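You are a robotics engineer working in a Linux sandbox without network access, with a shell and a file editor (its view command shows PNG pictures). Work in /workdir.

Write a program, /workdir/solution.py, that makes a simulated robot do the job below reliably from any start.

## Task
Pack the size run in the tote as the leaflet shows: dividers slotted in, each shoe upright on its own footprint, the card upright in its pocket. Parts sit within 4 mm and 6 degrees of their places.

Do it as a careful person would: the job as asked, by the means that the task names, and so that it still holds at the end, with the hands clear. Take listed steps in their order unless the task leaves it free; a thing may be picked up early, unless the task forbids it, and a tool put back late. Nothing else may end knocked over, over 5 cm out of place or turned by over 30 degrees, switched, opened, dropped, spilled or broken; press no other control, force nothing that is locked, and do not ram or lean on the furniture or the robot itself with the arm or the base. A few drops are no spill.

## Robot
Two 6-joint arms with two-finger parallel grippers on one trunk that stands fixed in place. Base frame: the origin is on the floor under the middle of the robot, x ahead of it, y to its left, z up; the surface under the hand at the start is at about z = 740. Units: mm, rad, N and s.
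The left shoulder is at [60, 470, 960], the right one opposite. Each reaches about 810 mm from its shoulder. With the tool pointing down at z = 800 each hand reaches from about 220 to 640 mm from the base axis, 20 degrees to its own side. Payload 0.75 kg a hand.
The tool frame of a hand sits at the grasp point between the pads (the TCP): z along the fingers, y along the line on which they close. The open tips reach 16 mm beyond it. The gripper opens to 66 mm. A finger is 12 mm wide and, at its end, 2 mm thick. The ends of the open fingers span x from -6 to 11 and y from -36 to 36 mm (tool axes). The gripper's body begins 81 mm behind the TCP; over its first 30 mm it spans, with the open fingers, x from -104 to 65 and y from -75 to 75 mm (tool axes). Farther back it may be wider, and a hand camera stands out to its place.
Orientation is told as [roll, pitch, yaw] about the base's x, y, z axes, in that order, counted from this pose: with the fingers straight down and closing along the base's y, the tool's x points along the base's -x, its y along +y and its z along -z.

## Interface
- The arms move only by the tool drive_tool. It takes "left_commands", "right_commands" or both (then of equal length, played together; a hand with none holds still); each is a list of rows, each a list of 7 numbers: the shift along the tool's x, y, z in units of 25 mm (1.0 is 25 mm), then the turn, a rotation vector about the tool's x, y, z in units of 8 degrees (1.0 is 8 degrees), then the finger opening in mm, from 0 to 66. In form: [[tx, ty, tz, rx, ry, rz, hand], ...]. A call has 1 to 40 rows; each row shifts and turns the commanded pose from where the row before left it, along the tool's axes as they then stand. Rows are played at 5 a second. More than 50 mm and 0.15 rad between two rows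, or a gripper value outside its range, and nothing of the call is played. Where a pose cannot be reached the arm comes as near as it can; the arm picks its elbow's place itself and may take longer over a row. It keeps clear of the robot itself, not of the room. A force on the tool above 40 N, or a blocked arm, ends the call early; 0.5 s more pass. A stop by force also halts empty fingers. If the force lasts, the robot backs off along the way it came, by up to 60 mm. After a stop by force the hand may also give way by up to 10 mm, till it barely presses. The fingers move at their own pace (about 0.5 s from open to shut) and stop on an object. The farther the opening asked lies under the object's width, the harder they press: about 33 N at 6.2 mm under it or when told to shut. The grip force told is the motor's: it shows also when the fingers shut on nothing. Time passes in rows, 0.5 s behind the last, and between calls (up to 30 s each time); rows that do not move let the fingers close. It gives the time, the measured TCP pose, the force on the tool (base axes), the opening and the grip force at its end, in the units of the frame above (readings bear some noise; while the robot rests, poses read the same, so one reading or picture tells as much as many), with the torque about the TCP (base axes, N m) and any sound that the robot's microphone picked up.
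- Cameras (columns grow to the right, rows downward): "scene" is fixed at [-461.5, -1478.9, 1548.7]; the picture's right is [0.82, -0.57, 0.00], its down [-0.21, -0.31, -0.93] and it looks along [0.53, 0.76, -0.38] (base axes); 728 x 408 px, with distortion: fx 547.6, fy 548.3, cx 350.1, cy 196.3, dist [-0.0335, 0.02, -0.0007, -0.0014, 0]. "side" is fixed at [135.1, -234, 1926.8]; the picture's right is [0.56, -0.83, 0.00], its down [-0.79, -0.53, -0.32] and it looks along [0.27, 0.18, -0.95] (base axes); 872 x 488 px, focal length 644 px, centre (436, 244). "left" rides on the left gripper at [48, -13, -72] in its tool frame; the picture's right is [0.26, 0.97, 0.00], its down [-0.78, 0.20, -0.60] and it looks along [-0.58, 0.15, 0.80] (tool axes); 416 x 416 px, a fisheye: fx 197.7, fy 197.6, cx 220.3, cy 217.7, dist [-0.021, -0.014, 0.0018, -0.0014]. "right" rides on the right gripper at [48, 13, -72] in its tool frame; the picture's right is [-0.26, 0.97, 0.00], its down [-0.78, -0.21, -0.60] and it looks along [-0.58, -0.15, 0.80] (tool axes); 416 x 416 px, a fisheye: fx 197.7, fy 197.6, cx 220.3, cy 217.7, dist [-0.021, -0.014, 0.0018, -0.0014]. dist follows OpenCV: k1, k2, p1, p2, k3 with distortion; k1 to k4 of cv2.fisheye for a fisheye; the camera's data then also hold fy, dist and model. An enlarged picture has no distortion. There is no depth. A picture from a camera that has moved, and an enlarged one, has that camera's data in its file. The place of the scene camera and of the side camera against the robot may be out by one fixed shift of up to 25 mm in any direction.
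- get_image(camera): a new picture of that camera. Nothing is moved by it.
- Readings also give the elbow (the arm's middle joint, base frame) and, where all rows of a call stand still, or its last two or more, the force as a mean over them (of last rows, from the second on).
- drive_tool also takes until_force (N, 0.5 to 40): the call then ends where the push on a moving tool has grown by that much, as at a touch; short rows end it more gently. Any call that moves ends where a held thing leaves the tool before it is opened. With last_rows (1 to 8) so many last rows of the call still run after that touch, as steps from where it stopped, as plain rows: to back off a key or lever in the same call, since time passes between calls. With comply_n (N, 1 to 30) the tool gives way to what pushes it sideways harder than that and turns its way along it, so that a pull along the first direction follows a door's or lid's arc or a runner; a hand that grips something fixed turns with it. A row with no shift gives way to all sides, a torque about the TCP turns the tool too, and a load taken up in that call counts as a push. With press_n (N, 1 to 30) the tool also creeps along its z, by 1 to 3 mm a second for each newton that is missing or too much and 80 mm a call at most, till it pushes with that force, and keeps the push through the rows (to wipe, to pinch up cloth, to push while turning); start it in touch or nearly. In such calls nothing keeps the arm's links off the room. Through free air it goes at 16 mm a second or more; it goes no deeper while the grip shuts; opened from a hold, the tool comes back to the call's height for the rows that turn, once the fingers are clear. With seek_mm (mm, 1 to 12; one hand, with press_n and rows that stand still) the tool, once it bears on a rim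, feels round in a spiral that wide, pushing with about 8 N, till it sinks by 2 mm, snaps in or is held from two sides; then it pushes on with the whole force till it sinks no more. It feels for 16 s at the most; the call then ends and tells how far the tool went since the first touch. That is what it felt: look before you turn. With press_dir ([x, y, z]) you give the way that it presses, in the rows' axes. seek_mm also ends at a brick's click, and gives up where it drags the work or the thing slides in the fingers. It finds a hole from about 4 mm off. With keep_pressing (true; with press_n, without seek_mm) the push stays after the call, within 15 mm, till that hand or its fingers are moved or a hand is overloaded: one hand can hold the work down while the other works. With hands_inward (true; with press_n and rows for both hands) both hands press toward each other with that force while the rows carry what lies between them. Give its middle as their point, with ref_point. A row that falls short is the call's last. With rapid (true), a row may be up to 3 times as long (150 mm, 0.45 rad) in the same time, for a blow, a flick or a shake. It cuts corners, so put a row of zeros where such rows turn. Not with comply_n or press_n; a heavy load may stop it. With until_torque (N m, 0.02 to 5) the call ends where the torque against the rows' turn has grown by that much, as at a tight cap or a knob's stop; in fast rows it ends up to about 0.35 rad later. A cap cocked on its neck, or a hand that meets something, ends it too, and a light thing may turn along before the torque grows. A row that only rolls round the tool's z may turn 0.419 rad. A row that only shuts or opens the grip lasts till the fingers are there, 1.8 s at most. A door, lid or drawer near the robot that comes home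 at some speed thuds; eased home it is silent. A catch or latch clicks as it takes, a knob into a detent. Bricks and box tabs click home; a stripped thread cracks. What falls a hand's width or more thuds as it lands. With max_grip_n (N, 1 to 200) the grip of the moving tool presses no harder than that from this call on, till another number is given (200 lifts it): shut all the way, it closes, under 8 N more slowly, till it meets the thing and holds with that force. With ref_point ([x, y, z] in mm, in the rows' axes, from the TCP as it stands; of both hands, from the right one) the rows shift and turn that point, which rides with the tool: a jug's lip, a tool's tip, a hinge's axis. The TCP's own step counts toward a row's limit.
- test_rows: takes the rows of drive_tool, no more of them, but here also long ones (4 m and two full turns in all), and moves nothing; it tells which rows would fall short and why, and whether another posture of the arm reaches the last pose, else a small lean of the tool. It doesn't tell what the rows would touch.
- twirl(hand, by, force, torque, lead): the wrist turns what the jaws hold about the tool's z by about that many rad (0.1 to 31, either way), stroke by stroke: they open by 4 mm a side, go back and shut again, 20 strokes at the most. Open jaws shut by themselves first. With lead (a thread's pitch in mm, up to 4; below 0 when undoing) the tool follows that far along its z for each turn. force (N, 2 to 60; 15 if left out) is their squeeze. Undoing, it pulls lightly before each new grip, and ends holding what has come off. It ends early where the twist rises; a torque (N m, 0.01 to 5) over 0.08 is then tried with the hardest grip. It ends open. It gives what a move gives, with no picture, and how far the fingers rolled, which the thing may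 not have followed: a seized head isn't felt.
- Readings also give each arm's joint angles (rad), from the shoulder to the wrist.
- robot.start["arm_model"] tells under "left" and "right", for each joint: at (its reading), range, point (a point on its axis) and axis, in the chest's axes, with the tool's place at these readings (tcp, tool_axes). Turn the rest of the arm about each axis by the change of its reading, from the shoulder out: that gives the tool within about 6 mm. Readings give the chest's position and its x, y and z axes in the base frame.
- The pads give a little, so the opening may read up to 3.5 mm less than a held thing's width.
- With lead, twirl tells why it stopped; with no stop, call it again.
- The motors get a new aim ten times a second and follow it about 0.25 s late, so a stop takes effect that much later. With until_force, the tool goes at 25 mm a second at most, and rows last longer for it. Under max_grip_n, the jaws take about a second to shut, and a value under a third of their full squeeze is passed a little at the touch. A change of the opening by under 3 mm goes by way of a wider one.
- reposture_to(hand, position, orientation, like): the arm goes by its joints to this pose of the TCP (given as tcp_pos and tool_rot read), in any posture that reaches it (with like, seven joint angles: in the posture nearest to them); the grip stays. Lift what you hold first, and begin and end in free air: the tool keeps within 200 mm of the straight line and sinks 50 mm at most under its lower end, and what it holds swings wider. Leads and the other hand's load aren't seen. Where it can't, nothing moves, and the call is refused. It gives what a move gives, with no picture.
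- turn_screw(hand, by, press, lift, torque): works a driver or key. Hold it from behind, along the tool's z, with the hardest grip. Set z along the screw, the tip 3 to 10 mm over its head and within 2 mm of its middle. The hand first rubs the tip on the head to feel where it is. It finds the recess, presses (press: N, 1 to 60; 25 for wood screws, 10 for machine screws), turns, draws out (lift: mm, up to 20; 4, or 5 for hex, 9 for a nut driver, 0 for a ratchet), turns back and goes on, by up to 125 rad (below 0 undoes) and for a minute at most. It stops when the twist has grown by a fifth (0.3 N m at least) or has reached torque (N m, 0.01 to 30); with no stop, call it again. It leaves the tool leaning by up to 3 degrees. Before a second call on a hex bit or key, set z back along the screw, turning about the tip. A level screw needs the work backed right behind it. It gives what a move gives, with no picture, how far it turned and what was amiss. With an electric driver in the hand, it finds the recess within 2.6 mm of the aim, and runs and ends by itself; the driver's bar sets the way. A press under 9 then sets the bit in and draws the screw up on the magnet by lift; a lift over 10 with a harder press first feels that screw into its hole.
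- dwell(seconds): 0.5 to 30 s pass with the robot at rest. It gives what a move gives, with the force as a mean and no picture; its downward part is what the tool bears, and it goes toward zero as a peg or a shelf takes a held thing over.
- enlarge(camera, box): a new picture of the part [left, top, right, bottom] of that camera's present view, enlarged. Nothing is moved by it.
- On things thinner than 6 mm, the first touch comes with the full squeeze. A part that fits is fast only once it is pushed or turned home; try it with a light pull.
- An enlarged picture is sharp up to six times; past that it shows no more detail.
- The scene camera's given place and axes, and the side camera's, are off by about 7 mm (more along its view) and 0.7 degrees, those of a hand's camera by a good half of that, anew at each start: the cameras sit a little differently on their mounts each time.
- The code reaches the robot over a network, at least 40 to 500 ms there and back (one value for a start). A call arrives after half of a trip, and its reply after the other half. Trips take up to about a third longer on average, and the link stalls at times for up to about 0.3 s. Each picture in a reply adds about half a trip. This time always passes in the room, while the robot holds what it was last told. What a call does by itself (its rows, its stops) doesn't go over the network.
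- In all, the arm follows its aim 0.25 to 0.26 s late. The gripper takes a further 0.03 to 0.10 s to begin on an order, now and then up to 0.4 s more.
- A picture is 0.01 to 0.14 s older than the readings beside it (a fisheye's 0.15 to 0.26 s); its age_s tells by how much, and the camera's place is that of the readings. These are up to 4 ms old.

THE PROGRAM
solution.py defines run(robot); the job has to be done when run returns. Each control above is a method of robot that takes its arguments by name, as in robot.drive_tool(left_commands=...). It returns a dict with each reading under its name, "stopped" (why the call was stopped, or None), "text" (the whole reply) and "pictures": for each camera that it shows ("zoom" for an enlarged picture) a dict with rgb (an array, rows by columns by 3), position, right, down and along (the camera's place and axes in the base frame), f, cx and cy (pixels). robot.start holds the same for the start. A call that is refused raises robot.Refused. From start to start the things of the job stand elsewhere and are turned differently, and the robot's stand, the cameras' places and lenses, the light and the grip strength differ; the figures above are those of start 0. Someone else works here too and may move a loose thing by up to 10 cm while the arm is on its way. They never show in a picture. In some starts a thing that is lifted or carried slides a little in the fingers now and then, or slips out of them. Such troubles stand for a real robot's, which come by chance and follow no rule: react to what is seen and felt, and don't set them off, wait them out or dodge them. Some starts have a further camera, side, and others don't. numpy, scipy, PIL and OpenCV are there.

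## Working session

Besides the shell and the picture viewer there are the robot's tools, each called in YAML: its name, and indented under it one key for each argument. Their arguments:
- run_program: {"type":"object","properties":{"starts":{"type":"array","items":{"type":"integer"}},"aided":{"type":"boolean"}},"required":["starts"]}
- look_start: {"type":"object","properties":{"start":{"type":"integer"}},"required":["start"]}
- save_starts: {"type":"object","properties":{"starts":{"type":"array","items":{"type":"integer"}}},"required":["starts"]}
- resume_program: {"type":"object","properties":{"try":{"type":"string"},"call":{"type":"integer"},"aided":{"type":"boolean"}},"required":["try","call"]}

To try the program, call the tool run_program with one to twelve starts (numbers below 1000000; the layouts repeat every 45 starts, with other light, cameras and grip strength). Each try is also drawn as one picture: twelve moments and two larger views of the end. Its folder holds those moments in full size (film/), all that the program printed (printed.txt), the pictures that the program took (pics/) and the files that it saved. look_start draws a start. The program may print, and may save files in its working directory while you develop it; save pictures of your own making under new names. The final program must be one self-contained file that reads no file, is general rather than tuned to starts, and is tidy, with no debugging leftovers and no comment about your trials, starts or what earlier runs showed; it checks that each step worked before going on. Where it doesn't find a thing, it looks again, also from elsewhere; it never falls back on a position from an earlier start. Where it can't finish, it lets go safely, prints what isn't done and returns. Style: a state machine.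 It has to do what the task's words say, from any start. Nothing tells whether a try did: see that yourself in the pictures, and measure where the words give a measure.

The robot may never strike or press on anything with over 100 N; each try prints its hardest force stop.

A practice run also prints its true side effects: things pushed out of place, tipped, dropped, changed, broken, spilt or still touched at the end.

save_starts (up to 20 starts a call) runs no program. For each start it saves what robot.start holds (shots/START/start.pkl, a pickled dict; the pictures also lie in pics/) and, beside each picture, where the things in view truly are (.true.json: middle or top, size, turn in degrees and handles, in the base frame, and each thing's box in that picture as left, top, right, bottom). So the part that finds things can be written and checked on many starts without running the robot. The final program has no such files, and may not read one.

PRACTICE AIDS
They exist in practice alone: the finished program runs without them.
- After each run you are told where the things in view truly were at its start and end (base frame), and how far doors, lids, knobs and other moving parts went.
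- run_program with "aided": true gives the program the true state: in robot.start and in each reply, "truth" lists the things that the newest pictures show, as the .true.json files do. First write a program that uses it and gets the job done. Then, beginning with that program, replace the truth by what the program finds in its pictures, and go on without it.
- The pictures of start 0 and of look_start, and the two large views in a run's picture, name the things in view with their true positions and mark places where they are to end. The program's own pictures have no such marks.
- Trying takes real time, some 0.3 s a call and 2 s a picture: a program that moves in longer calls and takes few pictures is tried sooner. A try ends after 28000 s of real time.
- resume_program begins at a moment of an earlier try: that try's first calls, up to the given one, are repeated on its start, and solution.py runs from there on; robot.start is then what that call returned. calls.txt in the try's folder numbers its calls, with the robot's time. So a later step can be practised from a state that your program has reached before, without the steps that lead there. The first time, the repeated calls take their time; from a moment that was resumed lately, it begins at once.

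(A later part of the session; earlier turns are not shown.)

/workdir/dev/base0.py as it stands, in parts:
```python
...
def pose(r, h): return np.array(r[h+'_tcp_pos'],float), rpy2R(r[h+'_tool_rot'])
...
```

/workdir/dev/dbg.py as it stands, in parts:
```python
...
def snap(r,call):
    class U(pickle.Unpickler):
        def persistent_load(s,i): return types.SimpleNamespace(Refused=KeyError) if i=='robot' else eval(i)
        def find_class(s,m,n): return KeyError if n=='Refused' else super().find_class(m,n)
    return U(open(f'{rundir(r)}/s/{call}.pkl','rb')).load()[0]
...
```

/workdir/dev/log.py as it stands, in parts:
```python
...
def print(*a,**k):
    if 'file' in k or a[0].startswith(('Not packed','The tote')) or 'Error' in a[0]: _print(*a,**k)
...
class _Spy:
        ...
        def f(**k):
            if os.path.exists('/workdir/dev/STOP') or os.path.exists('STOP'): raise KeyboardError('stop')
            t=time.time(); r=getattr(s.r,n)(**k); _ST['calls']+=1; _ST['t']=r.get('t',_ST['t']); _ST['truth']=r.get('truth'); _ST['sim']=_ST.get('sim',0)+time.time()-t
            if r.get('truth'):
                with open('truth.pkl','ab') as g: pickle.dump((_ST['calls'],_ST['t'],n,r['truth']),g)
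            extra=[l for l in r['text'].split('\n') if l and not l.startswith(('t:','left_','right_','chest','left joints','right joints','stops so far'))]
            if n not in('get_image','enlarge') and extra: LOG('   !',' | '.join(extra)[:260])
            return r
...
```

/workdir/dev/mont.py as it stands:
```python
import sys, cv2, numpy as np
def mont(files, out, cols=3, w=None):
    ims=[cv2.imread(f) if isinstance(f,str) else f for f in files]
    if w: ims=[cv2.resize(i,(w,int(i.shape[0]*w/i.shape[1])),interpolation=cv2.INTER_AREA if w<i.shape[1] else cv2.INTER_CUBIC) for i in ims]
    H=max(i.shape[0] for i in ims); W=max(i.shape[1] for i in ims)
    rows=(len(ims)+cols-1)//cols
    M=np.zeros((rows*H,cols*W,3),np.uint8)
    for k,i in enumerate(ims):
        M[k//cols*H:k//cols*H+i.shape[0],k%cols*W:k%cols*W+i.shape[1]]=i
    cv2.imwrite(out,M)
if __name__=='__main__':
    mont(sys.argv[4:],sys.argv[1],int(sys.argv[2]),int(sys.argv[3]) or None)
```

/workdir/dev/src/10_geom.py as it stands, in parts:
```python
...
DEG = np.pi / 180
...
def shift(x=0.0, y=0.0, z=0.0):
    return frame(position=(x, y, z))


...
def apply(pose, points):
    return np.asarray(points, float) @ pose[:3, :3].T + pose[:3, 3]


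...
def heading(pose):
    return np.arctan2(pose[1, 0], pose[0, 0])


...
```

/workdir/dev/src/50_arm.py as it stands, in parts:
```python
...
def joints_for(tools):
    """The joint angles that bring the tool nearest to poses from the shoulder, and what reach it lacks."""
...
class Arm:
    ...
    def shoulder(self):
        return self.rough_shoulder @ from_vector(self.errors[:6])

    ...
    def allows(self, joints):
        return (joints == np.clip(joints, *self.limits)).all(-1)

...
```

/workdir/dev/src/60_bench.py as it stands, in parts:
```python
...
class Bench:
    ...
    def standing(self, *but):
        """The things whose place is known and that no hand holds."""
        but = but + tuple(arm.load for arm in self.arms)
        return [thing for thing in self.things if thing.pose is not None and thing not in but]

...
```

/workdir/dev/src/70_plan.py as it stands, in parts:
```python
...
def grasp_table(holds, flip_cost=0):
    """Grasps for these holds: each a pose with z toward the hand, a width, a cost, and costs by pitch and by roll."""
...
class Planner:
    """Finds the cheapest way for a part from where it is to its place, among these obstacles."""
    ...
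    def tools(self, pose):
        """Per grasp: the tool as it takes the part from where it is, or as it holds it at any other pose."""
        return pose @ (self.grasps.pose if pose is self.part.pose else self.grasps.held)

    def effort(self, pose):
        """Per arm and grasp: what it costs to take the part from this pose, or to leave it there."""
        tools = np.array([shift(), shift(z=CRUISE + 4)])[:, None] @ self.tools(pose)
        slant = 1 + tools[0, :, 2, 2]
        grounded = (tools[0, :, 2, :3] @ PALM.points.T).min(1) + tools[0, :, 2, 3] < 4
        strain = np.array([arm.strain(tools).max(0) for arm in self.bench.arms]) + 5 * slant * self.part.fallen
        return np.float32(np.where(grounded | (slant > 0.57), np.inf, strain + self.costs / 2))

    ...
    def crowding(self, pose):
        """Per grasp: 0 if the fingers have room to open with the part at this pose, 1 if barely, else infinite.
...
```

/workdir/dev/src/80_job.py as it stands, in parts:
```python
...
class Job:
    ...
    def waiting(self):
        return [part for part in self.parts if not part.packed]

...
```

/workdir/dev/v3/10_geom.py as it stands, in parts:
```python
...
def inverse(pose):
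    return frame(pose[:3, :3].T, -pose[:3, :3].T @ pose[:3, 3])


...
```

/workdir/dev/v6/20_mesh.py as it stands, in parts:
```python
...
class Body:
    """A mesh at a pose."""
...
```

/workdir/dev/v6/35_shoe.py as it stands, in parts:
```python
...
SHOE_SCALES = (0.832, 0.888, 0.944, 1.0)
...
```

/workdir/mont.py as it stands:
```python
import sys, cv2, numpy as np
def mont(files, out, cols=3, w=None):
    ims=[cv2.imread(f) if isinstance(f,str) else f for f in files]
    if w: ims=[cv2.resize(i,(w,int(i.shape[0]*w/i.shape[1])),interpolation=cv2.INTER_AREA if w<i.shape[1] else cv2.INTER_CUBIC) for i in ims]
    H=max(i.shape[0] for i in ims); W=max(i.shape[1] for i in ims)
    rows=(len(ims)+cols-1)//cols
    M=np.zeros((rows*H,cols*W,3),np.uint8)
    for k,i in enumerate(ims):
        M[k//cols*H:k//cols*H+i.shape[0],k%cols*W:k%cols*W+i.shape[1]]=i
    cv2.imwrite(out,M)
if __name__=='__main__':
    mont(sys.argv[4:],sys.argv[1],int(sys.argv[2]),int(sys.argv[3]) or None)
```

```bash
cd /workdir/dev; export OMP_NUM_THREADS=1; cat dbg.py | head -60; cat > t45.py <<'E'
from dry import *
for call in map(int,sys.argv[2:]):
    job=snap(sys.argv[1],call); b=job.bench; waiting=job.waiting
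    sh=job.shoes[5]
    earlier=waiting[:waiting.index(sh)]
    later=Planner(b,sh,b.standing(sh,*earlier)+[Body(o.mesh,b.tote.pose@o.place) for o in earlier])
    print(call,'tote',b.tote.pose[:3,3],heading(b.tote.pose)/DEG,[a.shoulder[:3,3] for a in b.arms])
    for g,c in later.goals:
        e=later.effort(g); cr=later.crowding(g)
        print('  ',c,np.isfinite(e).sum(1),np.isfinite(cr).sum(),np.isfinite(e+cr).sum(1),(e+cr).min(1))
    print('   now',[(np.isfinite(p.effort(g)+p.crowding(g)).sum(1)) for p in [Planner(b,sh,b.standing(sh))] for g,c in p.goals])
E
python3 t45.py 040_start146 720 755 797 1403 1442 1476 1557 1601 1808
```

```text
import sys,glob,pickle,time,os
sys.path.insert(0,'/workdir/dev')
for _f in sorted(glob.glob('/workdir/dev/src/*.py')): exec(compile(open(_f).read(),_f,'exec'))
from mont import mont
np.set_printoptions(precision=2,suppress=True,linewidth=200)
PAL=np.array([[255,120,190],[255,220,0],[0,200,90],[255,0,0],[140,80,20],[70,90,200],[255,200,255],[0,0,0],[255,255,255],[230,230,180],[170,160,130],[90,90,90]],np.uint8)
def picpose(p): return frame(Rotation.from_matrix(np.array([p['right'],p['down'],p['along']]).T).as_matrix(),p['position'])
def overlay(view,bodies,others=(),k=2,reach=2,gamma=.8):
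    im=cv2.resize((255*np.clip(view.rgb[...,::-1]/255,0,1)**gamma).astype(np.uint8),None,fx=k,fy=k,interpolation=cv2.INTER_CUBIC)
    for b in bodies:
        P,A,M,M2=view.outline(b,list(bodies)+[o for o in others if not any(o is x for x in bodies)])
        if not len(P): continue
        off,found=view.find_borders(P,A,M,M2,reach*max(1,round(view.f/200)))
        for uv,o,f in zip(view.pixels(P),off,found):
            cv2.circle(im,tuple(np.rint(((uv+.5)*k-.5)*16).astype(int)),18,(0,0,255) if not f else (0,255,0) if abs(o)<.8*max(1,view.f/200)**.5 else (255,255,0),-1,cv2.LINE_AA,4)
    return im
def labels(view,k=2): return cv2.resize(PAL[view.shares.argmax(2)][...,::-1],None,fx=k,fy=k,interpolation=cv2.INTER_NEAREST)
def floor_gains(pic,pose,tote):
    v=View(pic,pose,[1,1,1]); P,A,M,M2=v.outline(tote,[]); off,found=v.find_borders(P,A,M,M2,3); k=found&(M<4)
    t=np.median(tint(v.colours((unit(P)+A*4/v.f)[None])[0])[k],0); d=np.exp((TINTS[BLUE]-t)*1.06); return np.array([d[0],1,d[1]])
def LOG(*a,**k):
    if a[0]=="find": print("   ",a[1],[f[0] for f in a[3]],*a[4:])
    else: print(*a)
def rundir(r): return sorted(glob.glob(f'/workdir/runs/*{r}'))[-1] if isinstance(r,str) else sorted(glob.glob(f'/workdir/runs/*_start{r}'))[-1]
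def unpk(l): return [Body(eval(n),p) for n,p in l if n]
def load(r,n):
    d=pickle.load(open(f'{rundir(r)}/v/{n}.pkl','rb')); V=[]
    for x in d['views']:
        v=View(x['picture'],x['pose'],x['gains']); v.covers=unpk(x['covers']); v.truth=x['truth']; v.picture=x['picture']; V.append(v)
    return V,unpk(d['bodies']),unpk(d['others']),d['text']
def grid(ims,cols,w=None,out='/workdir/tmp/a.png'):
    w=w or ims[0].shape[1]; ims=[cv2.resize(i,(w,w),interpolation=cv2.INTER_AREA) for i in ims]; ims+=[ims[0]*0]*(-len(ims)%cols)
    cv2.imwrite(out,np.vstack([np.hstack(ims[i:i+cols]) for i in range(0,len(ims),cols)]))
import json
def layout(s):
    A=[json.load(open(f))['things'] for f in glob.glob(f'/workdir/shots/{s%45}/pics/*.true.json')]; out={}
    for n in {t['name'] for T in A for t in T}: out[n]=max([[t for t in T if t['name']==n] for T in A],key=len)
    return out
import types
def snap(r,call):
    class U(pickle.Unpickler):
        def persistent_load(s,i): return types.SimpleNamespace(Refused=KeyError) if i=='robot' else eval(i)
        def find_class(s,m,n): return KeyError if n=='Refused' else super().find_class(m,n)
    return U(open(f'{rundir(r)}/s/{call}.pkl','rb')).load()[0]
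exec('def DESCRIBE'+open('/workdir/dev/log.py').read().split('def DESCRIBE')[1].split('def TRUE')[0])
def fresh(r,c):
    old=snap(r,c); rob=types.SimpleNamespace(start=pickle.load(open('/workdir/shots/0/start.pkl','rb')),Refused=KeyError); job=Job(rob)
    for a,b in zip(job.bench.things,old.bench.things):
        a.pose=b.pose; a.packed=getattr(b,'packed',0)
        if getattr(b,'stand',0) is None: a.stand=None
    for a,b in zip(job.bench.arms,old.bench.arms): a.errors,a.rough_shoulder,a.readings=b.errors,b.rough_shoulder,b.readings
    return job
720 tote [-1.16  2.29  0.  ] -0.20992412371782648 [array([-484.83,  522.83,  220.18]), array([-502.44, -420.48,  221.93])]
   0.0 [0 0] 409 [0 0] [inf inf]
   1.2 [0 0] 534 [0 0] [inf inf]
   2.4 [0 0] 625 [0 0] [inf inf]
   4.0 [2 3] 710 [1 0] [6.73  inf]
   now [array([0, 0]), array([0, 0]), array([0, 0]), array([1, 0])]
755 tote [-1.16  2.29  0.  ] -0.20992412371782648 [array([-484.83,  522.83,  220.18]), array([-502.44, -420.48,  221.93])]
   0.0 [0 0] 409 [0 0] [inf inf]
   1.2 [0 0] 534 [0 0] [inf inf]
   2.4 [0 0] 625 [0 0] [inf inf]
   4.0 [2 3] 710 [1 0] [6.73  inf]
   now [array([0, 0]), array([0, 0]), array([0, 0]), array([1, 0])]
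797 tote [0.12 2.51 0.  ] -0.14565082357919196 [array([-484.83,  522.83,  220.18]), array([-502.44, -420.48,  221.93])]
   0.0 [0 0] 421 [0 0] [inf inf]
   1.2 [0 0] 545 [0 0] [inf inf]
   2.4 [0 0] 631 [0 0] [inf inf]
   4.0 [1 1] 714 [0 0] [inf inf]
   now [array([0, 0]), array([0, 0]), array([0, 0]), array([0, 0])]
1403 tote [0.12 2.51 0.  ] -0.14565082357919196 [array([-484.83,  522.83,  220.18]), array([-502.44, -420.48,  221.93])]
   0.0 [0 0] 421 [0 0] [inf inf]
   1.2 [0 0] 545 [0 0] [inf inf]
   2.4 [0 0] 631 [0 0] [inf inf]
   4.0 [1 1] 714 [0 0] [inf inf]
   now [array([0, 0]), array([0, 0]), array([0, 0]), array([0, 0])]
1442 tote [-0.33  3.44  0.  ] -0.11818330049693287 [array([-484.83,  522.83,  220.18]), array([-502.44, -420.48,  221.93])]
   0.0 [0 0] 413 [0 0] [inf inf]
   1.2 [0 0] 540 [0 0] [inf inf]
   2.4 [0 0] 631 [0 0] [inf inf]
   4.0 [3 1] 716 [1 0] [6.72  inf]
   now [array([0, 0]), array([0, 0]), array([0, 0]), array([1, 0])]
1476 tote [-0.32  1.58  0.  ] -0.3631575972729566 [array([-484.83,  522.83,  220.18]), array([-502.44, -420.48,  221.93])]
   0.0 [0 0] 401 [0 0] [inf inf]
   1.2 [0 0] 529 [0 0] [inf inf]
   2.4 [0 0] 623 [0 0] [inf inf]
   4.0 [1 2] 711 [0 1] [ inf 6.73]
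   now [array([0, 0]), array([0, 0]), array([0, 0]), array([0, 1])]
1557 tote [-0.53  2.68  0.  ] -0.39048002375090407 [array([-484.83,  522.83,  220.18]), array([-502.44, -420.48,  221.93])]
   0.0 [0 0] 417 [0 0] [inf inf]
   1.2 [0 0] 540 [0 0] [inf inf]
   2.4 [0 0] 629 [0 0] [inf inf]
   4.0 [2 1] 714 [1 0] [6.73  inf]
   now [array([0, 0]), array([0, 0]), array([0, 0]), array([1, 0])]
1601 tote [0.27 2.32 0.  ] -0.31835943851101256 [array([-484.83,  522.83,  220.18]), array([-502.44, -420.48,  221.93])]
   0.0 [0 0] 405 [0 0] [inf inf]
   1.2 [0 0] 532 [0 0] [inf inf]
   2.4 [0 0] 625 [0 0] [inf inf]
   4.0 [1 1] 710 [0 0] [inf inf]
   now [array([0, 0]), array([0, 0]), array([0, 0]), array([0, 0])]
1808 tote [-1.11  1.59  0.  ] -0.18944611379214177 [array([-484.83,  522.83,  220.18]), array([-502.44, -420.48,  221.93])]
   0.0 [0 0] 408 [0 0] [inf inf]
   1.2 [0 0] 535 [0 0] [inf inf]
   2.4 [0 1] 630 [0 0] [inf inf]
   4.0 [2 4] 716 [1 1] [6.76 6.7 ]
   now [array([0, 0]), array([0, 0]), array([0, 0]), array([1, 1])]
```

```bash
cd /workdir; cat dev/src/50_arm.py; cat dev/src/60_bench.py
```

```text
# ---------------------------------------------------------------- an arm

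UPPER_ARM, UPPER_BEND, FOREARM, WRIST = 305.85, 0.1959, 300.0, 199.8
REACH, SPARE = 603.0, 6.0                   # of the wrist from the shoulder; what plans leave for corrections
JOINT_LIMITS = np.array([(-2.9, -1.7, 0.3, -2.9, 0.25, -2.95), (2.9, 1.15, 2.95, 2.9, 2.1, 2.95)])
OPEN = 66.0
UP = np.array([0.0, 0.0, 1.0])
FINGERTIPS = shift(-3, 0, -12)              # the tool, from the point where the pads meet a thing


def links(joints):
    """The poses of the elbow, the wrist and the tool, from the shoulder."""
    elbow = turn_z(joints[0]) @ turn_y(joints[1] + UPPER_BEND) @ shift(z=UPPER_ARM) @ turn_y(joints[2] - UPPER_BEND)
    wrist = elbow @ shift(z=FOREARM) @ turn_z(joints[3]) @ turn_y(joints[4])
    return elbow, wrist, wrist @ turn_z(joints[5]) @ shift(z=WRIST)


def joints_for(tools):
    """The joint angles that bring the tool nearest to poses from the shoulder, and what reach it lacks."""
    x, y, z = np.moveaxis(tools[..., :3, 3] - WRIST * tools[..., :3, 2], -1, 0)
    distance = np.sqrt(x * x + y * y + z * z)
    bend = np.arccos((np.clip(distance, 50, REACH) ** 2 - UPPER_ARM ** 2 - FOREARM ** 2) / (2 * UPPER_ARM * FOREARM))
    waist = np.arctan2(y, x)
    upper = np.arccos(z / distance) - np.arctan2(FOREARM * np.sin(bend), UPPER_ARM + FOREARM * np.cos(bend))
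    c, s, cf, sf = (f(angle)[..., None] for angle in (waist, upper + bend) for f in (np.cos, np.sin))
    x, y, z = np.moveaxis(tools[..., :3, :3], -2, 0)
    x, y = c * x + s * y, c * y - s * x
    x, z = cf * x - sf * z, sf * x + cf * z
    joints = [waist, upper - UPPER_BEND, bend + UPPER_BEND, np.arctan2(y[..., 2], x[..., 2]),
              np.arccos(np.clip(z[..., 2], -1, 1)), np.arctan2(z[..., 1], -z[..., 0])]
    return np.stack(joints, -1), distance - REACH


def aim_for(joints, senses):
    """The command at which the soft joints, turning in these senses, come to rest at these angles."""
    lever = np.hypot(*links(joints)[1][:2, 3]) / 1000
    sag, friction = np.array([(0, 2.2 * lever, 0.55, 0, 0, 0), (0.06, 1.7 * lever, 0.48, 0.2, 0.2, 0.13)]) * DEG
    return joints - sag + senses * friction


def steps_between(path):
    """The shift and turn, in the tool's axes, from each set of joint angles to the next."""
    poses = [links(joints)[2] for joints in path]
    return np.array([to_vector(inverse(a) @ b) for a, b in zip(poses, poses[1:])])


def aslant(tool, height):
    """The pose, shifted aside so that tilted fingers that are this much higher still pass the thing between them."""
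    closing = tool[:3, 1]
    return shift(*-closing[:2] * closing[2] * min(height, 25) / max(1 - closing[2] ** 2, 0.2)) @ tool


def camera_pose(picture):
    axes = np.array([picture["right"], picture["down"], picture["along"]]).T
    return frame(Rotation.from_matrix(axes).as_matrix(), picture["position"])


class Arm:
    """One arm with its camera. Its joints and poses are the true ones, as far as it is calibrated."""

    # How far the shoulder, the joints' zeros and the camera's mount may be from where they are told.
    DOUBT = np.r_[spread((60, 60, 20), (1, 1, 10)), np.full(6, 3 * DEG), spread(6, 0.7)]

    def __init__(self, robot, side, pair, floor):
        self.robot, self.side, self.sign = robot, side, 1 if side == "left" else -1
        self.pair = pair
        self.told_shoulder = shift(60, 470 * self.sign, 960)
        self.rough_shoulder = floor @ self.told_shoulder
        self.errors, self.sightings = np.zeros(18), []
        self.note(robot.start)
        self.aim, self.senses, self.opening = self.readings, np.ones(6), OPEN
        self.bias, self.at_rest, self.adrift = np.zeros(6), True, True
        picture = robot.start["pictures"][side]
        self.told_mount = inverse(self.told_shoulder @ links(self.readings)[2]) @ camera_pose(picture)
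        self.lens = View(picture, np.eye(4), 1)
        self.balances = []
        self.load = self.hold = None
        self.width, self.slipped = 0.0, False

    # where it is

    def note(self, reply):
        turned = [self.sign * -1, 1, 1, self.sign * -1, 1, self.sign * -1]
        self.readings = np.array(reply[self.side + "_joint angles"])[[0, 1, 3, 4, 5, 6]] * turned
        self.gap, self.force = reply[self.side + "_finger_gap"], np.array(reply[self.side + "_ft_force"])
        self.posture = {key: list(reply[f"{self.side}_{name}"]) for key, name in
                        (("position", "tcp_pos"), ("orientation", "tool_rot"), ("like", "joint angles"))}

    @property
    def shoulder(self):
        return self.rough_shoulder @ from_vector(self.errors[:6])

    @property
    def joints(self):
        return self.readings + self.errors[6:12]

    @property
    def limits(self):
        return JOINT_LIMITS + self.errors[6:12]

    @property
    def mount(self):
        return self.told_mount @ from_vector(self.errors[12:])

    @property
    def tool(self):
        return self.shoulder @ links(self.joints)[2]

    def nearest(self, tool):
        return joints_for(inverse(self.shoulder) @ tool)[0]

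    def allows(self, joints):
        return (joints == np.clip(joints, *self.limits)).all(-1)

    def strain(self, tools):
        """What it costs to work at these poses: a stretched arm is unsteady."""
        joints, lack = joints_for(inverse(self.shoulder) @ tools)
        return np.where((lack < -SPARE) & self.allows(joints), (np.maximum(lack + 50, 0) / 38) ** 2, np.inf)

    def reaches(self, tools):
        return self.strain(tools) < np.inf

    def limbs(self, joints=None, gap=None):
        """The arm as bodies, the two fingers first."""
        joints, gap = self.joints if joints is None else joints, self.gap if gap is None else gap
        shoulder = self.shoulder
        elbow, _, tool = (shoulder @ pose for pose in links(joints))
        return [Body(FINGER, tool @ shift(y=gap / 2)), Body(OTHER_FINGER, tool @ shift(y=-gap / 2)),
                Body(PALM, tool), Body(FOREARM_MESH, elbow),
                Body(UPPER_ARM_MESH, shoulder @ turn_z(joints[0]) @ turn_y(joints[1]))]

    def carried(self, joints=None):
        """What the hand holds, as a list of bodies."""
        tool = self.shoulder @ links(self.joints if joints is None else joints)[2]
        return [Body(self.load.mesh, tool @ self.hold)] if self.load else []

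    def calibrate(self):
        """Fits the errors to the sightings of the tote; returns by how many sigmas each is missed."""
        def misses(errors):
            shoulder, mount = self.rough_shoulder @ from_vector(errors[:6]), self.told_mount @ from_vector(errors[12:])
            return np.concatenate([
                weight @ to_vector(inverse(camera) @ shoulder @ links(readings + errors[6:12])[2] @ mount)
                for readings, camera, weight in self.sightings] + [errors / self.DOUBT])

        result = least_squares(misses, self.errors, x_scale=self.DOUBT, max_nfev=4)
        self.errors = result.x
        return np.linalg.norm(result.fun[:-18].reshape(-1, 6), axis=1)

    # moving

    def take_command(self):
        """Commands the posture that was read last, so that the aim is known from here on."""
        self.aim, self.bias = self.readings, np.zeros(6)
        with contextlib.suppress(self.robot.Refused):
            self.note(self.robot.reposture_to(hand=self.side, **self.posture))
            self.adrift = False

    def follow(self, path, opening=None, pace=40, rest=0):
        """Goes through these joint angles, by pace mm a row at most."""
        self.opening = self.opening if opening is None else opening
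        aims, readings = [self.aim], self.readings
        for goal in path:
            change = (goal - self.errors[6:12] - readings) * self.senses
            readings = np.where((change < -0.1 * DEG) | (change > 0), goal - self.errors[6:12], readings)
            self.senses = np.where(change < -0.1 * DEG, -self.senses, self.senses)
            aim = aim_for(readings, self.senses) + self.bias
            steps = steps_between(np.linspace(aims[-1], aim, 9)).reshape(-1, 2, 3)
            count = int(8 * (np.linalg.norm(steps, axis=2) / (pace, pace / 330)).max()) + 1
            aims += list(np.linspace(aims[-1], aim, count + 1)[1:])
        aims += aims[-1:] * rest
        for first in range(0, len(aims) - 1, 40):
            batch = aims[first:first + 41]
            rows = [row + [float(self.opening)] for row in (steps_between(batch) / spread(25, 8)).tolist()]
            reply = self.robot.drive_tool(**{self.side + "_commands": rows})
            for arm in self.pair:
                arm.note(reply)
            self.aim, self.at_rest = batch[-1], False
            self.heed(reply)
        self.bias = (self.bias + self.aim - aim_for(self.readings, self.senses)) / 2

    def heed(self, reply):
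        """Makes sure that a move has run to its end. If it has not, the aim is known only roughly."""
        if reply["stopped"]:
            LOG('   ! other', [apart(links(aim_for(a.readings, a.senses))[2], links(a.aim)[2]) for a in self.pair if a is not self])
            self.aim, self.bias, self.adrift = self.readings, np.zeros(6), True
            self.slipped = "left the tool" in reply["stopped"] and self.gap < 1
            raise Trouble(f"the {self.side} arm was stopped: {reply['stopped']}")
        attained = aim_for(self.readings, self.senses)
        LOG('   ! behind', apart(links(attained)[2], links(self.aim)[2])) if apart(links(attained)[2], links(self.aim)[2])[0] > 22 else None
        if "out of reach" in reply["text"] or apart(links(attained)[2], links(self.aim)[2])[0] > 60:
            self.aim, self.bias, self.adrift = attained, np.zeros(6), True
            raise FellShort(f"the {self.side} arm has not got to where it was sent")

    def slide(self, *tools, **options):
        """Goes from pose to pose in straight lines."""
        path = []
        for start, end in zip((self.tool,) + tools, tools):
            step = to_vector(inverse(start) @ end)
            count = int(np.linalg.norm(step / spread(12, 6))) + 1
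            path += [self.nearest(start @ from_vector(step * part / count)) for part in range(1, count + 1)]
        return self.follow(path, **options)

    def grip(self, opening):
        self.follow([], min(opening, OPEN), rest=2)
        self.bias = np.zeros(6)

    def feels(self):
        """Whether the gap between the shut fingers suits what they are to hold."""
        return self.gap > 0.7 * self.width - 1.5 and not self.slipped

    def seize(self, part, pose, grasp):
        """Shuts the fingers on the part, which is at this pose."""
        self.grip(0)
        LOG('  gap', self.gap, round(grasp.width, 1), round(grasp.span, 1))
        self.width, self.slipped = grasp.width, False
        if not self.feels():
            raise Trouble(f"the fingers have missed the {part.name}")
        if self.gap > grasp.span + 4:
            raise Trouble(f"the fingers have caught more than the {part.name}")
        self.load, self.hold = part, inverse(self.tool @ inverse(grasp.pose) @ grasp.held) @ pose

    def let_go(self):
        """Opens the fingers a little and draws them off."""
        self.load = None
        self.grip(self.gap + 10)
        self.slide(shift(z=25) @ aslant(self.tool, 25), pace=20)

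    @property
    def foot(self):
        """The ends of the load's underside, or else the fingertips, in the tool's axes."""
        if self.load:
            return apply(self.hold, [(self.load.half, 0, 0), (-self.load.half, 0, 0)])
        return apply(inverse(FINGERTIPS), [(0, 25, 0), (0, -25, 0)])

    def stray(self, tool):
        """How far the foot is aside from where this pose would put it."""
        return np.linalg.norm((apply(self.tool, self.foot) - apply(tool, self.foot))[:, :2], axis=1).max()

    def eased(self, tool):
        """The pose, leaned a little about the foot so that the big, sticky joints need not go sideways."""
        pivot = apply(tool, self.foot).mean(0)
        wrist, wanted = (apply(pose, (0, 0, -WRIST)) for pose in (self.tool, tool))
        turn = np.clip(np.cross(UP, wrist - wanted) / (wanted[2] - pivot[2]), -DEG, DEG)
        return from_vector(np.r_[pivot, turn]) @ shift(*-pivot) @ tool

    def above(self, tool):
        return (apply(self.tool, self.foot) - apply(tool, self.foot))[:, 2].mean()

    def ease_to(self, tool, height):
        self.slide(self.eased(shift(z=height) @ tool))

    def settle(self, tool, tolerance, tries=5):
        """Brings the foot within the tolerance over or under where this pose would put it."""
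        height = self.above(tool)
        for _ in range(tries):
            if self.stray(tool) < tolerance:
                return
            self.ease_to(tool, height)
            LOG('    settle', round(self.stray(tool), 1), round(self.above(tool), 1), self.force)

    def lower(self, tool, step, tolerance=np.inf, slack=3):
        """Goes down to the pose in steps, within the tolerance of its line.

        It backs off from what it meets, unless no more than the slack is left to go.
        """
        def line(height):
            return tool if self.load else aslant(tool, height)

        rebuffs = 0
        for _ in range(40):
            if self.above(tool) < 1.2:
                return
            self.settle(line(self.above(tool)), tolerance)
            above = max(self.above(tool), 1)
            height = above - above / np.ceil(above / step)
            self.ease_to(line(height), height)
            lag = self.above(tool) - height
            LOG('    lower', round(height), 'stray', round(self.stray(line(height)), 1), 'lag', round(lag, 1), self.force, self.gap)
            if lag > 1.5 and self.force[2] > max(7, 15 - 2 * lag):
                if self.above(tool) < slack:
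                    return
                rebuffs, self.bias = rebuffs + 1, np.zeros(6)
                self.ease_to(line(height), self.above(tool) + 5)
                if rebuffs == 3:
                    break
                self.settle(line(height), 1.0)
        raise Trouble(f"the {self.side} hand meets something on its way down")

    def rise(self, height):
        """Goes straight up till the hand and its load are at least this high."""
        for _ in range(3):
            lack = height - min(body.points[:, 2].min() for body in self.limbs()[:3] + self.carried())
            if lack > 0:
                self.slide(shift(z=lack + 5) @ self.tool, pace=20)

    # looking

    def look(self, points=None):
        """A view from the hand's camera, enlarged to these points if that gains anything."""
        if not all(arm.at_rest for arm in self.pair):
            reply = self.robot.dwell(seconds=0.5)
            for arm in self.pair:
                arm.note(reply)
                arm.at_rest = True
        pose = self.tool @ self.mount
        region = None
        if points is not None:
            pixels = self.lens.pixels(apply(inverse(pose), points))
            middle, half = (pixels.min(0) + pixels.max(0)) / 2, np.ptp(pixels, axis=0).max() / 2 + 6
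            if np.linalg.norm(np.abs(middle - self.lens.centre) + half) < 0.95 * self.lens.f:
                region = np.r_[middle - half, middle + half].round().tolist()
        if region:
            picture = self.robot.enlarge(camera=self.side, box=region)["pictures"]["zoom"]
        else:
            picture = self.robot.get_image(camera=self.side)["pictures"][self.side]
        return View(picture, pose, np.median(self.balances, 0) if self.balances else grey_balance(picture["rgb"]))


# ---------------------------------------------------------------- the bench: room to move, and looking

DOWN = np.diag([-1.0, 1.0, -1.0, 1.0])      # the tool, pointing down and closing along y
CRUISE = 88.0                               # over all that stands on the table
LEAFLET = joined([box(180 + top / 2, 480, -280, 185, 0, top, ANY) for top in range(40, 281, 40)])
BACK_WALL = box(430, 600, -1000, 1000, 0, 900, ANY)
TRUNK = box(-300, 119, -630, 630, -220, -132, ANY)      # from the chest
SIGHT = unit(np.array([0.0, -0.3, 1.0]))    # the middle of what the fingers leave free of a picture
ATTITUDES = np.array([turn_z(yaw * DEG) @ turn_y(pitch * DEG) @ turn_x(roll * DEG) @ DOWN
                      for yaw in range(0, 360, 15) for pitch in (-40, -25, -10, 5, 20) for roll in (-25, 0, 25)])


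class Relief:
    """The height of the bodies over each spot of the table, widened by a margin."""

    PITCH, CORNER = 2.0, np.array([-700.0, -1000.0])

    def __init__(self, bodies, margin):
        self.heights = np.zeros((1000, 650), np.float32)
        triangles = np.vstack([body.points[body.mesh.faces] for body in bodies])
        triangles = triangles[np.argsort(triangles[:, :, 2].max(1))]
        for corners, top in zip(self.cells(triangles), triangles[:, :, 2].max(1)):
            cv2.fillConvexPoly(self.heights, corners, float(top))
        width = 2 * round(margin / self.PITCH) + 1
        self.heights = cv2.dilate(self.heights, cv2.getStructuringElement(cv2.MORPH_ELLIPSE, (width, width)))

    def cells(self, points):
        return np.rint((points[..., :2] - self.CORNER) / self.PITCH).astype(np.int32)

    def under(self, points):
        cells = np.clip(self.cells(points), 0, (649, 999))
        return self.heights[cells[..., 1], cells[..., 0]]

    def clearance(self, points):
        return (points[..., 2] - self.under(points)).min(-1)


class Bench:
    """The arms and the things on the table."""

    def __init__(self, robot):
        self.arms = []
        self.arms += [Arm(robot, side, self.arms, shift(-470, 0, -TABLE)) for side in ("left", "right")]
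        self.tote = Body(TOTE, np.eye(4))
        self.things, self.tote_lost, self.headroom = [self.tote], False, CRUISE

    def other(self, arm):
        return self.arms[arm is self.arms[0]]

    def standing(self, *but):
        """The things whose place is known and that no hand holds."""
        but = but + tuple(arm.load for arm in self.arms)
        return [thing for thing in self.things if thing.pose is not None and thing not in but]

    def in_tote(self, pose):
        return (np.abs((inverse(self.tote.pose) @ pose)[:2, 3]) < (HALF_LENGTH + 8, HALF_WIDTH)).all()

    @property
    def chest(self):
        left, right = (arm.shoulder[:3, 3] for arm in self.arms)
        return shift(*(left + right) / 2) @ turn_z(np.arctan2(right[0] - left[0], left[1] - right[1]))

    def surroundings(self):
        return [Body(LEAFLET, np.eye(4)), Body(BACK_WALL, np.eye(4)), Body(TRUNK, self.chest)]

    def airspace(self, arm, drops):
        """A test of whether the arm and its load are clear of everything at given joint angles.

        The other arm counts where it is when it has gone down by each of the drops. An arm that
        is too near to something may stay as near for the first part of its way.
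        """
        relief, other = Relief(self.standing() + self.surroundings(), 10), self.other(arm)
        points = cloud(other.limbs() + other.carried(), 15)
        neighbour = cKDTree(np.vstack([points - UP * drop for drop in drops]))

        def margins(joints):
            points = cloud(arm.limbs(joints, OPEN)[:4] + arm.carried(joints), 15)
            return np.array([points[:, 2].min() - self.headroom + 6, relief.clearance(points) - 5,
                             neighbour.query(points, distance_upper_bound=22)[0].min() - 22])

        present = np.minimum(margins(arm.joints) - 1, 0)
        return lambda joints: (margins(joints) > present * (np.abs(joints - arm.joints).sum() < 0.5)).all()

    def route(self, arm, goal, free):
        """Joint angles that lead through free air to the goal, or None."""
        def leg(a, b):
            return all(free(joints) for joints in np.linspace(a, b, int(np.abs(b - a).sum() / 0.12) + 3)[1:-1])

        start = arm.joints
        if leg(start, goal):
            return [goal]
        for rise, fold in itertools.product((0.12, 0.3, 0.55), (0, 0.3, 0.6)):
            tuck = np.array([0, -rise - 0.6 * fold, fold, 0, rise - 0.4 * fold, 0])
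            for via in ([(start + goal) / 2 + tuck], [start + tuck, goal + tuck]):
                path = [start, *np.clip(via, *arm.limits), goal]
                if all(map(free, path[1:-1])) and all(map(leg, path, path[1:])):
                    return path[1:]
        return None

    def travel(self, arm, goals, opening=None, drops=(0,)):
        """Takes the arm to the first of these joint angles to which the way is free."""
        free = self.airspace(arm, drops)
        for goal in itertools.islice(filter(free, filter(arm.allows, goals)), 8):
            path = self.route(arm, goal, free)
            if path:
                return arm.follow(path, opening, pace=30 if arm.load else 47)
        raise NoWay(f"the {arm.side} arm finds no free way")

    def park(self, arm):
        """Draws the arm back, out of the other arm's way."""
        if arm.sign * (arm.shoulder[1, 3] - arm.tool[1, 3]) > 130:
            self.travel(arm, [np.array([waist * arm.sign, -0.2, 1.9, 0, 1.4, arm.joints[5] * 0.7])
                              for waist in (-0.1, 0.3, 0.7)])

    def viewpoints(self, arm, target, distances):
        """Joint angles from which the arm's camera sees the target, and the directions to the camera."""
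        tools = np.repeat(ATTITUDES, len(distances), 0)
        cameras = tools @ arm.mount
        directions = -cameras[:, :3, :3] @ SIGHT
        tools[:, :3, 3] = target + directions * np.tile(distances, len(ATTITUDES))[:, None] - cameras[:, :3, 3]
        good = arm.reaches(tools) & (tools[:, 2, 3] > self.headroom + 25)
        return arm.nearest(tools[good]), directions[good]

    def face(self, arm, target, direction, distances):
        """Moves the arm so that it looks at the target, as nearly from this direction as it can."""
        joints, directions = self.viewpoints(arm, target, distances)
        cost = np.linalg.norm(directions - unit(direction), axis=1) + 0.04 * np.abs(joints - arm.joints).sum(1)
        self.travel(arm, joints[np.argsort(cost)], OPEN, (0, 45, 90) if self.other(arm).load else (0,))

    def look(self, arm, points=None):
        view = arm.look(points)
        view.covers = arm.limbs()[:2] + self.other(arm).limbs()
        return view

    def view_of(self, target, direction, distances, points=None):
        """A view of the target from the nearer arm."""
        arm = min(self.arms, key=lambda arm: np.linalg.norm(arm.shoulder[:3, 3] - target))
        self.park(self.other(arm))
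        self.face(arm, target, direction, distances)
        return self.look(arm, points)

    def views_of(self, stations, distances, points=None):
        """Views from those of the stations that can be reached; each is a target and the slant of the view."""
        views = []
        for target, slant in stations:
            with contextlib.suppress(NoWay):
                views.append(self.view_of(np.array(target), np.r_[slant, 1], distances, points))
        return views

    def close_views(self, spot):
        """Enlarged views of the spot from three sides."""
        return self.views_of([(spot, slant) for slant in ((0, 0), (-0.4, 0.5), (-0.4, -0.5))],
                             [270, 330], spot + lattice((-110, 110), [0]))

    @property
    def landmarks(self):
        """The tote with the dividers that are seated in it."""
        return [self.tote] + [thing for thing in self.standing()
                              if thing.mesh in (LONG_DIVIDER, CROSS_DIVIDER) and thing.packed]

    def anchor(self, view, others):
        """Corrects the view's pose by what it shows of the tote."""
        fit = Fit([view], self.landmarks, others, spread(1.0, 0.2), (4, 2, 1.2), view.pose)
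        LOG('    anchor', round(fit.quality, 2), fit.matched, fit.vector / spread(1, 1))
        if fit.quality > 0.3 and fit.matched > 40:
            view.correct(inverse(fit.motion))

    def follow_tote(self, views, others):
        """Brings the tote's pose up to date, if the views show enough of it."""
        fit = refine(views, self.landmarks, others, spread((3, 3, 0.01), (0.001, 0.001, 1)))
        LOG('    tote', round(fit.quality, 2), fit.matched, fit.vector / spread(1, 1))
        if fit.quality < 0.25 and fit.expected > 250:
            self.tote_lost = True
            raise Trouble("the tote is not where it was")
        if fit.quality > 0.55 and fit.matched > 150:
            self.move_tote(fit.pose)

    def move_tote(self, pose):
        move([thing for thing in self.standing() if self.in_tote(thing.pose)], level(pose))

    def tie(self, views, others):
        """Makes the views and the tote's pose agree."""
        self.follow_tote(views, others)
        for view in views:
            self.anchor(view, others)

    def look_with_both(self, arm, points):
        """A view from this arm, and one of the points from the other arm, both tied to the tote."""
        views = [self.look(arm), self.look(self.other(arm), points)]
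        self.tie(views, self.standing() + arm.carried())
        return views

    def seek_tote(self, view, width, turns):
        """The Fit of the tote with all that is in it, within width and these turns of where it is expected."""
        group = [thing for thing in self.standing() if self.in_tote(thing.pose)]
        poses = [self.tote.pose @ turn_z(turn * DEG) for turn in turns]
        fits = [Fit([view], moved(group, pose), [], spread(20, 5), (14, 9, 5, 3, 2, 1.5))
                for pose in distinct(search([view], group, [], poses, width, width // 8 + 1), 2, 0)]
        fit = max(fits, key=lambda fit: fit.quality)
        LOG('sight', round(fit.quality, 2), fit.matched, to_vector(fit.pose) / spread(1, 1), view=view, bodies=[Body(TOTE, fit.pose)])
        return fit if fit.quality > 0.5 and fit.matched > 100 else None

    def views_round_tote(self, arm):
        """Takes the arm from place to place over the tote, and yields a view from each."""
        self.park(self.other(arm))
        for x, y in ((0, 0), (-60, 100), (-60, -100), (60, 0)):
            self.face(arm, apply(self.tote.pose, (x, y, 0)), np.array([-0.4, 0.4 * arm.sign, 1]), [430])
            yield self.look(arm)

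    def regain_tote(self, arm):
        for view in self.views_round_tote(arm):
            fit = self.seek_tote(view, 128, range(-24, 25, 8))
            if fit:
                self.move_tote(fit.pose)
                self.tote_lost = False
                return
        raise Trouble("the tote is not to be found")

    # calibration

    def learn(self, arm, view, width, turns):
        """Learns about the arm from where its view shows the tote; returns whether it does."""
        fit = self.seek_tote(view, width, turns)
        if fit is None:
            return False
        if not arm.sightings:
            arm.rough_shoulder = inverse(level(fit.pose)) @ arm.rough_shoulder
        view.correct(inverse(fit.pose))
        fit = Fit([view], [self.tote], [], spread(20, 5), (1.5,), view.pose)
        doubt = inverse(fit.information + fit.prior) + np.diag(spread(0.4, 0.08) ** 2)
        weight = np.linalg.cholesky(inverse(doubt)).T
        arm.sightings.append((arm.readings, inverse(fit.motion) @ view.pose, weight))
        arm.balances.append(view.floor_balance(self.tote))
        misses = arm.calibrate()
        LOG('  misses', arm.side, misses.max().round(1), arm.errors / np.r_[spread(1, 1), [DEG] * 6, spread(1, 1)])
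        if misses.max() > 7:
            raise Trouble("the sightings of the tote do not agree")
        return True

    def calibrate(self, arm):
        """Looks at the tote in very different postures and fits the arm's errors to what it sees."""
        arm.sightings = []
        if not any(self.learn(arm, view, 240, range(-24, 25, 8)) for view in self.views_round_tote(arm)):
            raise Trouble("the tote is not to be found")
        joints, directions = self.viewpoints(arm, np.array([-20, 20 * arm.sign, 0]), [250, 350, 450])
        joints = joints[directions[:, 2] > 0.62]
        for _ in range(16):
            seen = np.array([sighting[0] for sighting in arm.sightings] + [arm.readings])
            novelty = np.linalg.norm((joints[:, None] - seen) * (3, 2, 2, 1.5, 1.5, 0.7), axis=2).min(1)
            self.travel(arm, joints[np.argsort(-novelty)])
            self.learn(arm, self.look(arm), *((64, (-6, 0, 6)) if len(arm.sightings) < 4 else (0, (0,))))
            if len(arm.sightings) == 10:
                return
        raise Trouble(f"the {arm.side} camera does not see the tote well enough")

    def confirm(self, arm):
        """Makes sure that the tote still stands where this arm has seen it."""
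        if not any(self.learn(arm, view, 0, (0,)) for view in self.views_round_tote(arm)):
            raise Trouble("the tote is not where it was")
```

```bash
cd /workdir/dev; export OMP_NUM_THREADS=1; cat > t46.py <<'E'
from dry import *
seen=set(); rows=[]
for d in sorted(glob.glob('/workdir/runs/0*_start*'))[::-1]:
    s=int(d.split('start')[-1])
    if s in seen or not os.path.isdir(d+'/s'): continue
    calls=sorted(int(f[:-4]) for f in os.listdir(d+'/s'))
    try: job=snap(os.path.basename(d),calls[0])
    except Exception as e: continue
    seen.add(s); b=job.bench
    L,R=[apply(inverse(b.tote.pose),a.shoulder[:3,3]) for a in b.arms]
    d5=min(np.hypot(*(p[:2]-(-97,40.5))) for p in (L,R)); d6=min(np.hypot(*(p[:2]-(-97,-40.5))) for p in (L,R))
    rows.append((max(d5,d6),s,s%45,L[:2].round(),R[:2].round(),round(d5),round(d6)))
for r in sorted(rows,key=lambda r:-r[0]): print(*r[1:])
E
python3 t46.py
```

```text
11 11 [-485.  523.] [-502. -422.] 615 557
146 11 [-485.  523.] [-502. -420.] 614 556
56 11 [-485.  523.] [-502. -421.] 614 555
82 37 [-483.  421.] [-482. -521.] 542 602
112 22 [-482.  524.] [-485. -420.] 602 542
22 22 [-481.  524.] [-484. -420.] 602 542
127 37 [-484.  420.] [-481. -520.] 542 602
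67 22 [-481.  524.] [-483. -420.] 601 541
128 38 [-474.  515.] [-483. -419.] 600 541
38 38 [-475.  512.] [-483. -419.] 600 540
40 40 [-481.  420.] [-489. -519.] 540 599
85 40 [-480.  420.] [-489. -520.] 539 599
130 40 [-480.  420.] [-488. -520.] 539 599
8 8 [-441.  518.] [-436. -422.] 573 510
25 25 [-436.  519.] [-438. -420.] 573 510
48 3 [-439.  419.] [-438. -520.] 510 573
115 25 [-437.  518.] [-438. -419.] 573 510
138 3 [-438.  419.] [-436. -520.] 510 572
3 3 [-438.  419.] [-436. -522.] 509 572
53 8 [-437.  522.] [-437. -419.] 571 508
0 0 [-438.  520.] [-434. -419.] 569 506
135 0 [-438.  518.] [-433. -418.] 569 505
31 31 [-436.  520.] [-429. -418.] 566 503
12 12 [-442.  469.] [-431. -471.] 550 545
132 42 [-430.  472.] [-440. -471.] 545 550
147 12 [-441.  469.] [-431. -470.] 550 544
42 42 [-430.  471.] [-439. -471.] 544 550
57 12 [-441.  465.] [-427. -474.] 546 545
906 6 [-389.  521.] [-385. -419.] 542 476
141 6 [-390.  520.] [-385. -419.] 542 476
4 4 [-386.  520.] [-384. -419.] 542 475
49 4 [-385.  520.] [-383. -420.] 542 475
139 4 [-385.  520.] [-383. -420.] 542 475
5 5 [-385.  519.] [-374. -424.] 541 473
50 5 [-385.  520.] [-374. -423.] 540 472
52 7 [-435.  570.] [-447. -370.] 540 481
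142 7 [-434.  570.] [-447. -370.] 540 481
51 6 [-389.  527.] [-388. -414.] 539 473
7 7 [-434.  570.] [-447. -370.] 539 480
30 30 [-435.  573.] [-440. -373.] 537 478
26 26 [-437.  568.] [-438. -372.] 535 475
19 19 [-441.  566.] [-436. -369.] 532 472
60 15 [-436.  572.] [-432. -369.] 529 469
17 17 [-431.  567.] [-434. -367.] 529 469
15 15 [-437.  572.] [-431. -369.] 529 469
41 41 [-327.  425.] [-337. -521.] 448 519
27 27 [-334.  520.] [-339. -419.] 519 449
86 41 [-327.  424.] [-337. -521.] 447 518
131 41 [-327.  424.] [-337. -521.] 447 518
136 1 [-384.  468.] [-384. -472.] 515 518
1 1 [-383.  467.] [-383. -472.] 514 518
79 34 [-333.  419.] [-331. -522.] 446 516
124 34 [-333.  418.] [-331. -522.] 445 516
169 34 [-332.  418.] [-330. -522.] 445 515
29 29 [-384.  569.] [-382. -372.] 501 437
16 16 [-443.  618.] [-446. -319.] 500 446
61 16 [-442.  619.] [-446. -318.] 500 446
20 20 [-381.  571.] [-379. -370.] 498 434
54 9 [-390.  570.] [-381. -369.] 498 434
2 2 [-384.  572.] [-374. -372.] 497 432
902 2 [-383.  573.] [-375. -372.] 497 432
9 9 [-389.  571.] [-379. -368.] 497 433
21 21 [-442.  619.] [-433. -320.] 493 437
59 14 [-334.  569.] [-334. -372.] 476 408
14 14 [-335.  569.] [-334. -372.] 476 407
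28 28 [-331.  571.] [-337. -370.] 475 407
18 18 [-391.  621.] [-390. -318.] 463 403
153 18 [-392.  620.] [-388. -318.] 462 402
23 23 [-381.  621.] [-381. -320.] 459 398
100 10 [-391.  617.] [-380. -320.] 458 398
55 10 [-391.  618.] [-380. -320.] 458 398
10 10 [-392.  618.] [-380. -320.] 458 397
58 13 [-344.  619.] [-337. -320.] 434 369
148 13 [-343.  618.] [-337. -320.] 433 369
13 13 [-344.  618.] [-337. -320.] 433 368
24 24 [-342.  619.] [-330. -320.] 430 364
```

```bash
cd /workdir/dev; export OMP_NUM_THREADS=1; cat > t47.py <<'E'
from dry import *
job=snap('040_start146',1808); b=job.bench
sh=job.shoes[5]; scale=SHOE_SCALES[2]
keys=[(d,p,r) for d in (13,9,6) for p in range(35,71,5) for r in range(-28,29,4)]
sh.grasps=grasp_table([(shift(-20*scale,0,62*scale-d),48*scale,0,{p:0},{r:0}) for d,p,r in keys])[::2]
P=Planner(b,sh,b.standing(sh))
for g,c in P.goals:
    cr=P.crowding(g); T=P.tools(g)
    for a in b.arms:
        j,l=joints_for(inverse(a.shoulder)@np.array([shift(),shift(z=92)])[:,None]@T); l=l.max(0); ok=a.allows(j).all(0)
        idx=[i for i in np.argsort(l) if cr[i]<np.inf and ok[i] and l[i]<0]
        print('drop',c*2.5,a.side,[(keys[i],int(l[i]),int(cr[i]),round(float(1+T[i,2,2]),2)) for i in idx[:14]])
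E
python3 t47.py; sed -n 1640,1686p /workdir/runs/040_start146/log.txt | cut -c1-200
```

```text
drop 0.0 left []
drop 0.0 right []
drop 3.0 left []
drop 3.0 right []
drop 6.0 left []
drop 6.0 right []
drop 10.0 left [((6, 60, -12), -26, 1, 0.51), ((6, 55, -12), -19, 1, 0.44), ((6, 50, -16), -19, 1, 0.38), ((6, 45, -16), -8, 0, 0.32), ((6, 40, -20), -6, 1, 0.28)]
drop 10.0 right [((6, 55, 12), -20, 1, 0.44), ((6, 45, 16), -9, 1, 0.32)]
1808 2879s plan 0 right green shoe [left at [-19.   0.  53.] pitch 55 roll -12 flip 0 w 45/45/66 -> [86. 41. 14.] [-0.  0.  0.] ] 
1808 2879s == pick right green shoe 
1812 2891s   refit right green shoe 0.9 95 [ 0.05 -0.12 -0.21  0.04 -0.27 -0.36] est [ 90.7 516.   34.3] 29.3 0.3 true [ 92.5 515.   35. ] 30.0 0 [v219]
1815 2894s   refit right green shoe 0.84 139 [-0.09  0.74  0.7   0.24  0.15  0.41] est [ 90.7 516.6  35. ] 29.7 0.3 true [ 92.5 515.   35. ] 30.0 0 [v220]
1817 2896s     lower 38 stray 0.7 lag -2.1 [-1.   0.6  3. ] 66.1 
1818 2897s     lower 27 stray 1.0 lag -1.4 [-1.6  1.3  2.4] 66.1 
1819 2898s     lower 17 stray 1.8 lag 1.6 [-5.3  1.3  2.8] 66.1 
1820 2899s     lower 9 stray 2.4 lag 2.5 [-5.4  0.2  3.5] 66.1 
1821 2900s     lower 6 stray 0.4 lag 0.6 [-5.5  0.1  2.8] 66.1 
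1822 2901s     lower 0 stray 2.2 lag -0.0 [-4.9  0.8  3. ] 66.1 
1823 2902s     settle 1.5 0.3 [-3.6  1.5  2.5] 
1824 2902s     settle 0.3 -1.0 [-5.2  1.1  2.1] 
1825 2904s   gap 46.3 45.3 45.3 
1827 2907s == carry right green shoe 
1829 2912s == set_down right green shoe 
1833 2916s     tote 0.89 772 [-0.65  0.7   0.   -0.   -0.    0.11] 
1833 2916s     anchor 0.91 198 [ 0.84 -0.49  0.68 -0.03 -0.25 -0.13] 
1833 2916s     anchor 0.88 571 [-0.45  0.87 -0.35  0.08  0.04  0.01] 
1833 2916s   load right green shoe 0.75 336 [-0.34 -1.81  0.67  0.14  0.39  0.03] est [ 85.2  39.8 127. ] -0.5 0.6 true [ 87.5  38.  127. ] 0.0 0 [v221]
1834 2920s     lower 54 stray 0.8 lag -1.0 [-0.8 -0.2  2. ] 46.3 
1835 2921s     lower 45 stray 1.5 lag -1.7 [-0.2 -0.1  2. ] 46.3 
1836 2922s     lower 34 stray 1.7 lag -0.2 [ 0.5 -2.5  1.9] 46.3 
1837 2922s     lower 26 stray 1.0 lag 1.0 [ 1.2 -1.8  1.5] 46.3 
1838 2924s     lower 18 stray 2.0 lag -0.7 [-2.6  2.8  1.9] 46.3 
1839 2924s     lower 9 stray 1.9 lag 0.0 [ 1.3 -1.8  0.9] 46.3 
1840 2925s     lower 0 stray 1.0 lag -0.2 [-7.2  9.1  2.3] 46.3 
1843 2926s     tote 0.92 753 [ 0.88  0.24  0.   -0.   -0.   -0.11] 
1843 2926s     anchor 0.91 133 [ 0.14  0.03  0.08  0.03  0.04 -0.14] 
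1843 2926s     anchor 0.95 636 [-0.29  0.83 -1.45 -0.01  0.   -0.02] 
1843 2926s   load right green shoe 0.63 167 [ 0.89  0.41  0.94 -0.91 -0.25  0.87] est [86.6 43.5 64.2] 1.1 1.7 true [87.5 41.  64. ] 1.0 1 [v222]
1844 2930s     settle 1.7 9.5 [ 1.9 -3.2 -5.5] 
1845 2931s     lower 0 stray 2.7 lag 2.1 [-4.6  6.9  2.8] 46.3 
1846 2932s     settle 1.8 0.1 [ 3.  -2.9  0. ] 
1847 2933s     lower 0 stray 1.5 lag -1.6 [-3.4  6.5  2.3] 46.3 
1848 2934s     settle 0.4 3.9 [-3.8  4.4  2.3] 
1849 2935s     lower 0 stray 2.4 lag 4.8 [-3.1  2.7  3. ] 46.3 
1850 2936s     lower 0 stray 1.1 lag -0.7 [-8.1 10.8  3.6] 46.3 
1850 2936s == release right green shoe 
1854 2941s == check right green shoe 
1857 2942s     tote 0.92 924 [-0.15  0.62  0.   -0.   -0.   -0.01] 
1857 2942s     anchor 0.94 265 [ 0.19 -0.59  0.54  0.05 -0.1  -0.11] 
1857 2942s     anchor 0.93 661 [-0.23  0.59 -1.45 -0.05  0.03 -0.07] 
1857 2942s   check right green shoe 0.84 204 [-0.69  0.44  0.17  0.01 -0.14  0.12] est [84.3 43.8 39.6] -0.1 0.1 true [86.5 41.  39. ] 0.0 0 [v223]
1857 2942s   miss 0.21 True 
1857 2942s == plan right green shoe 
1857 2942s plan 0 left red shoe [right at [-20.   0.  56.] pitch 40 roll 0 flip 0 w 48/48/66 -> [ 86. -40.   4.] [0. 0. 0.] ] 
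1857 2942s == pick left red shoe 
```

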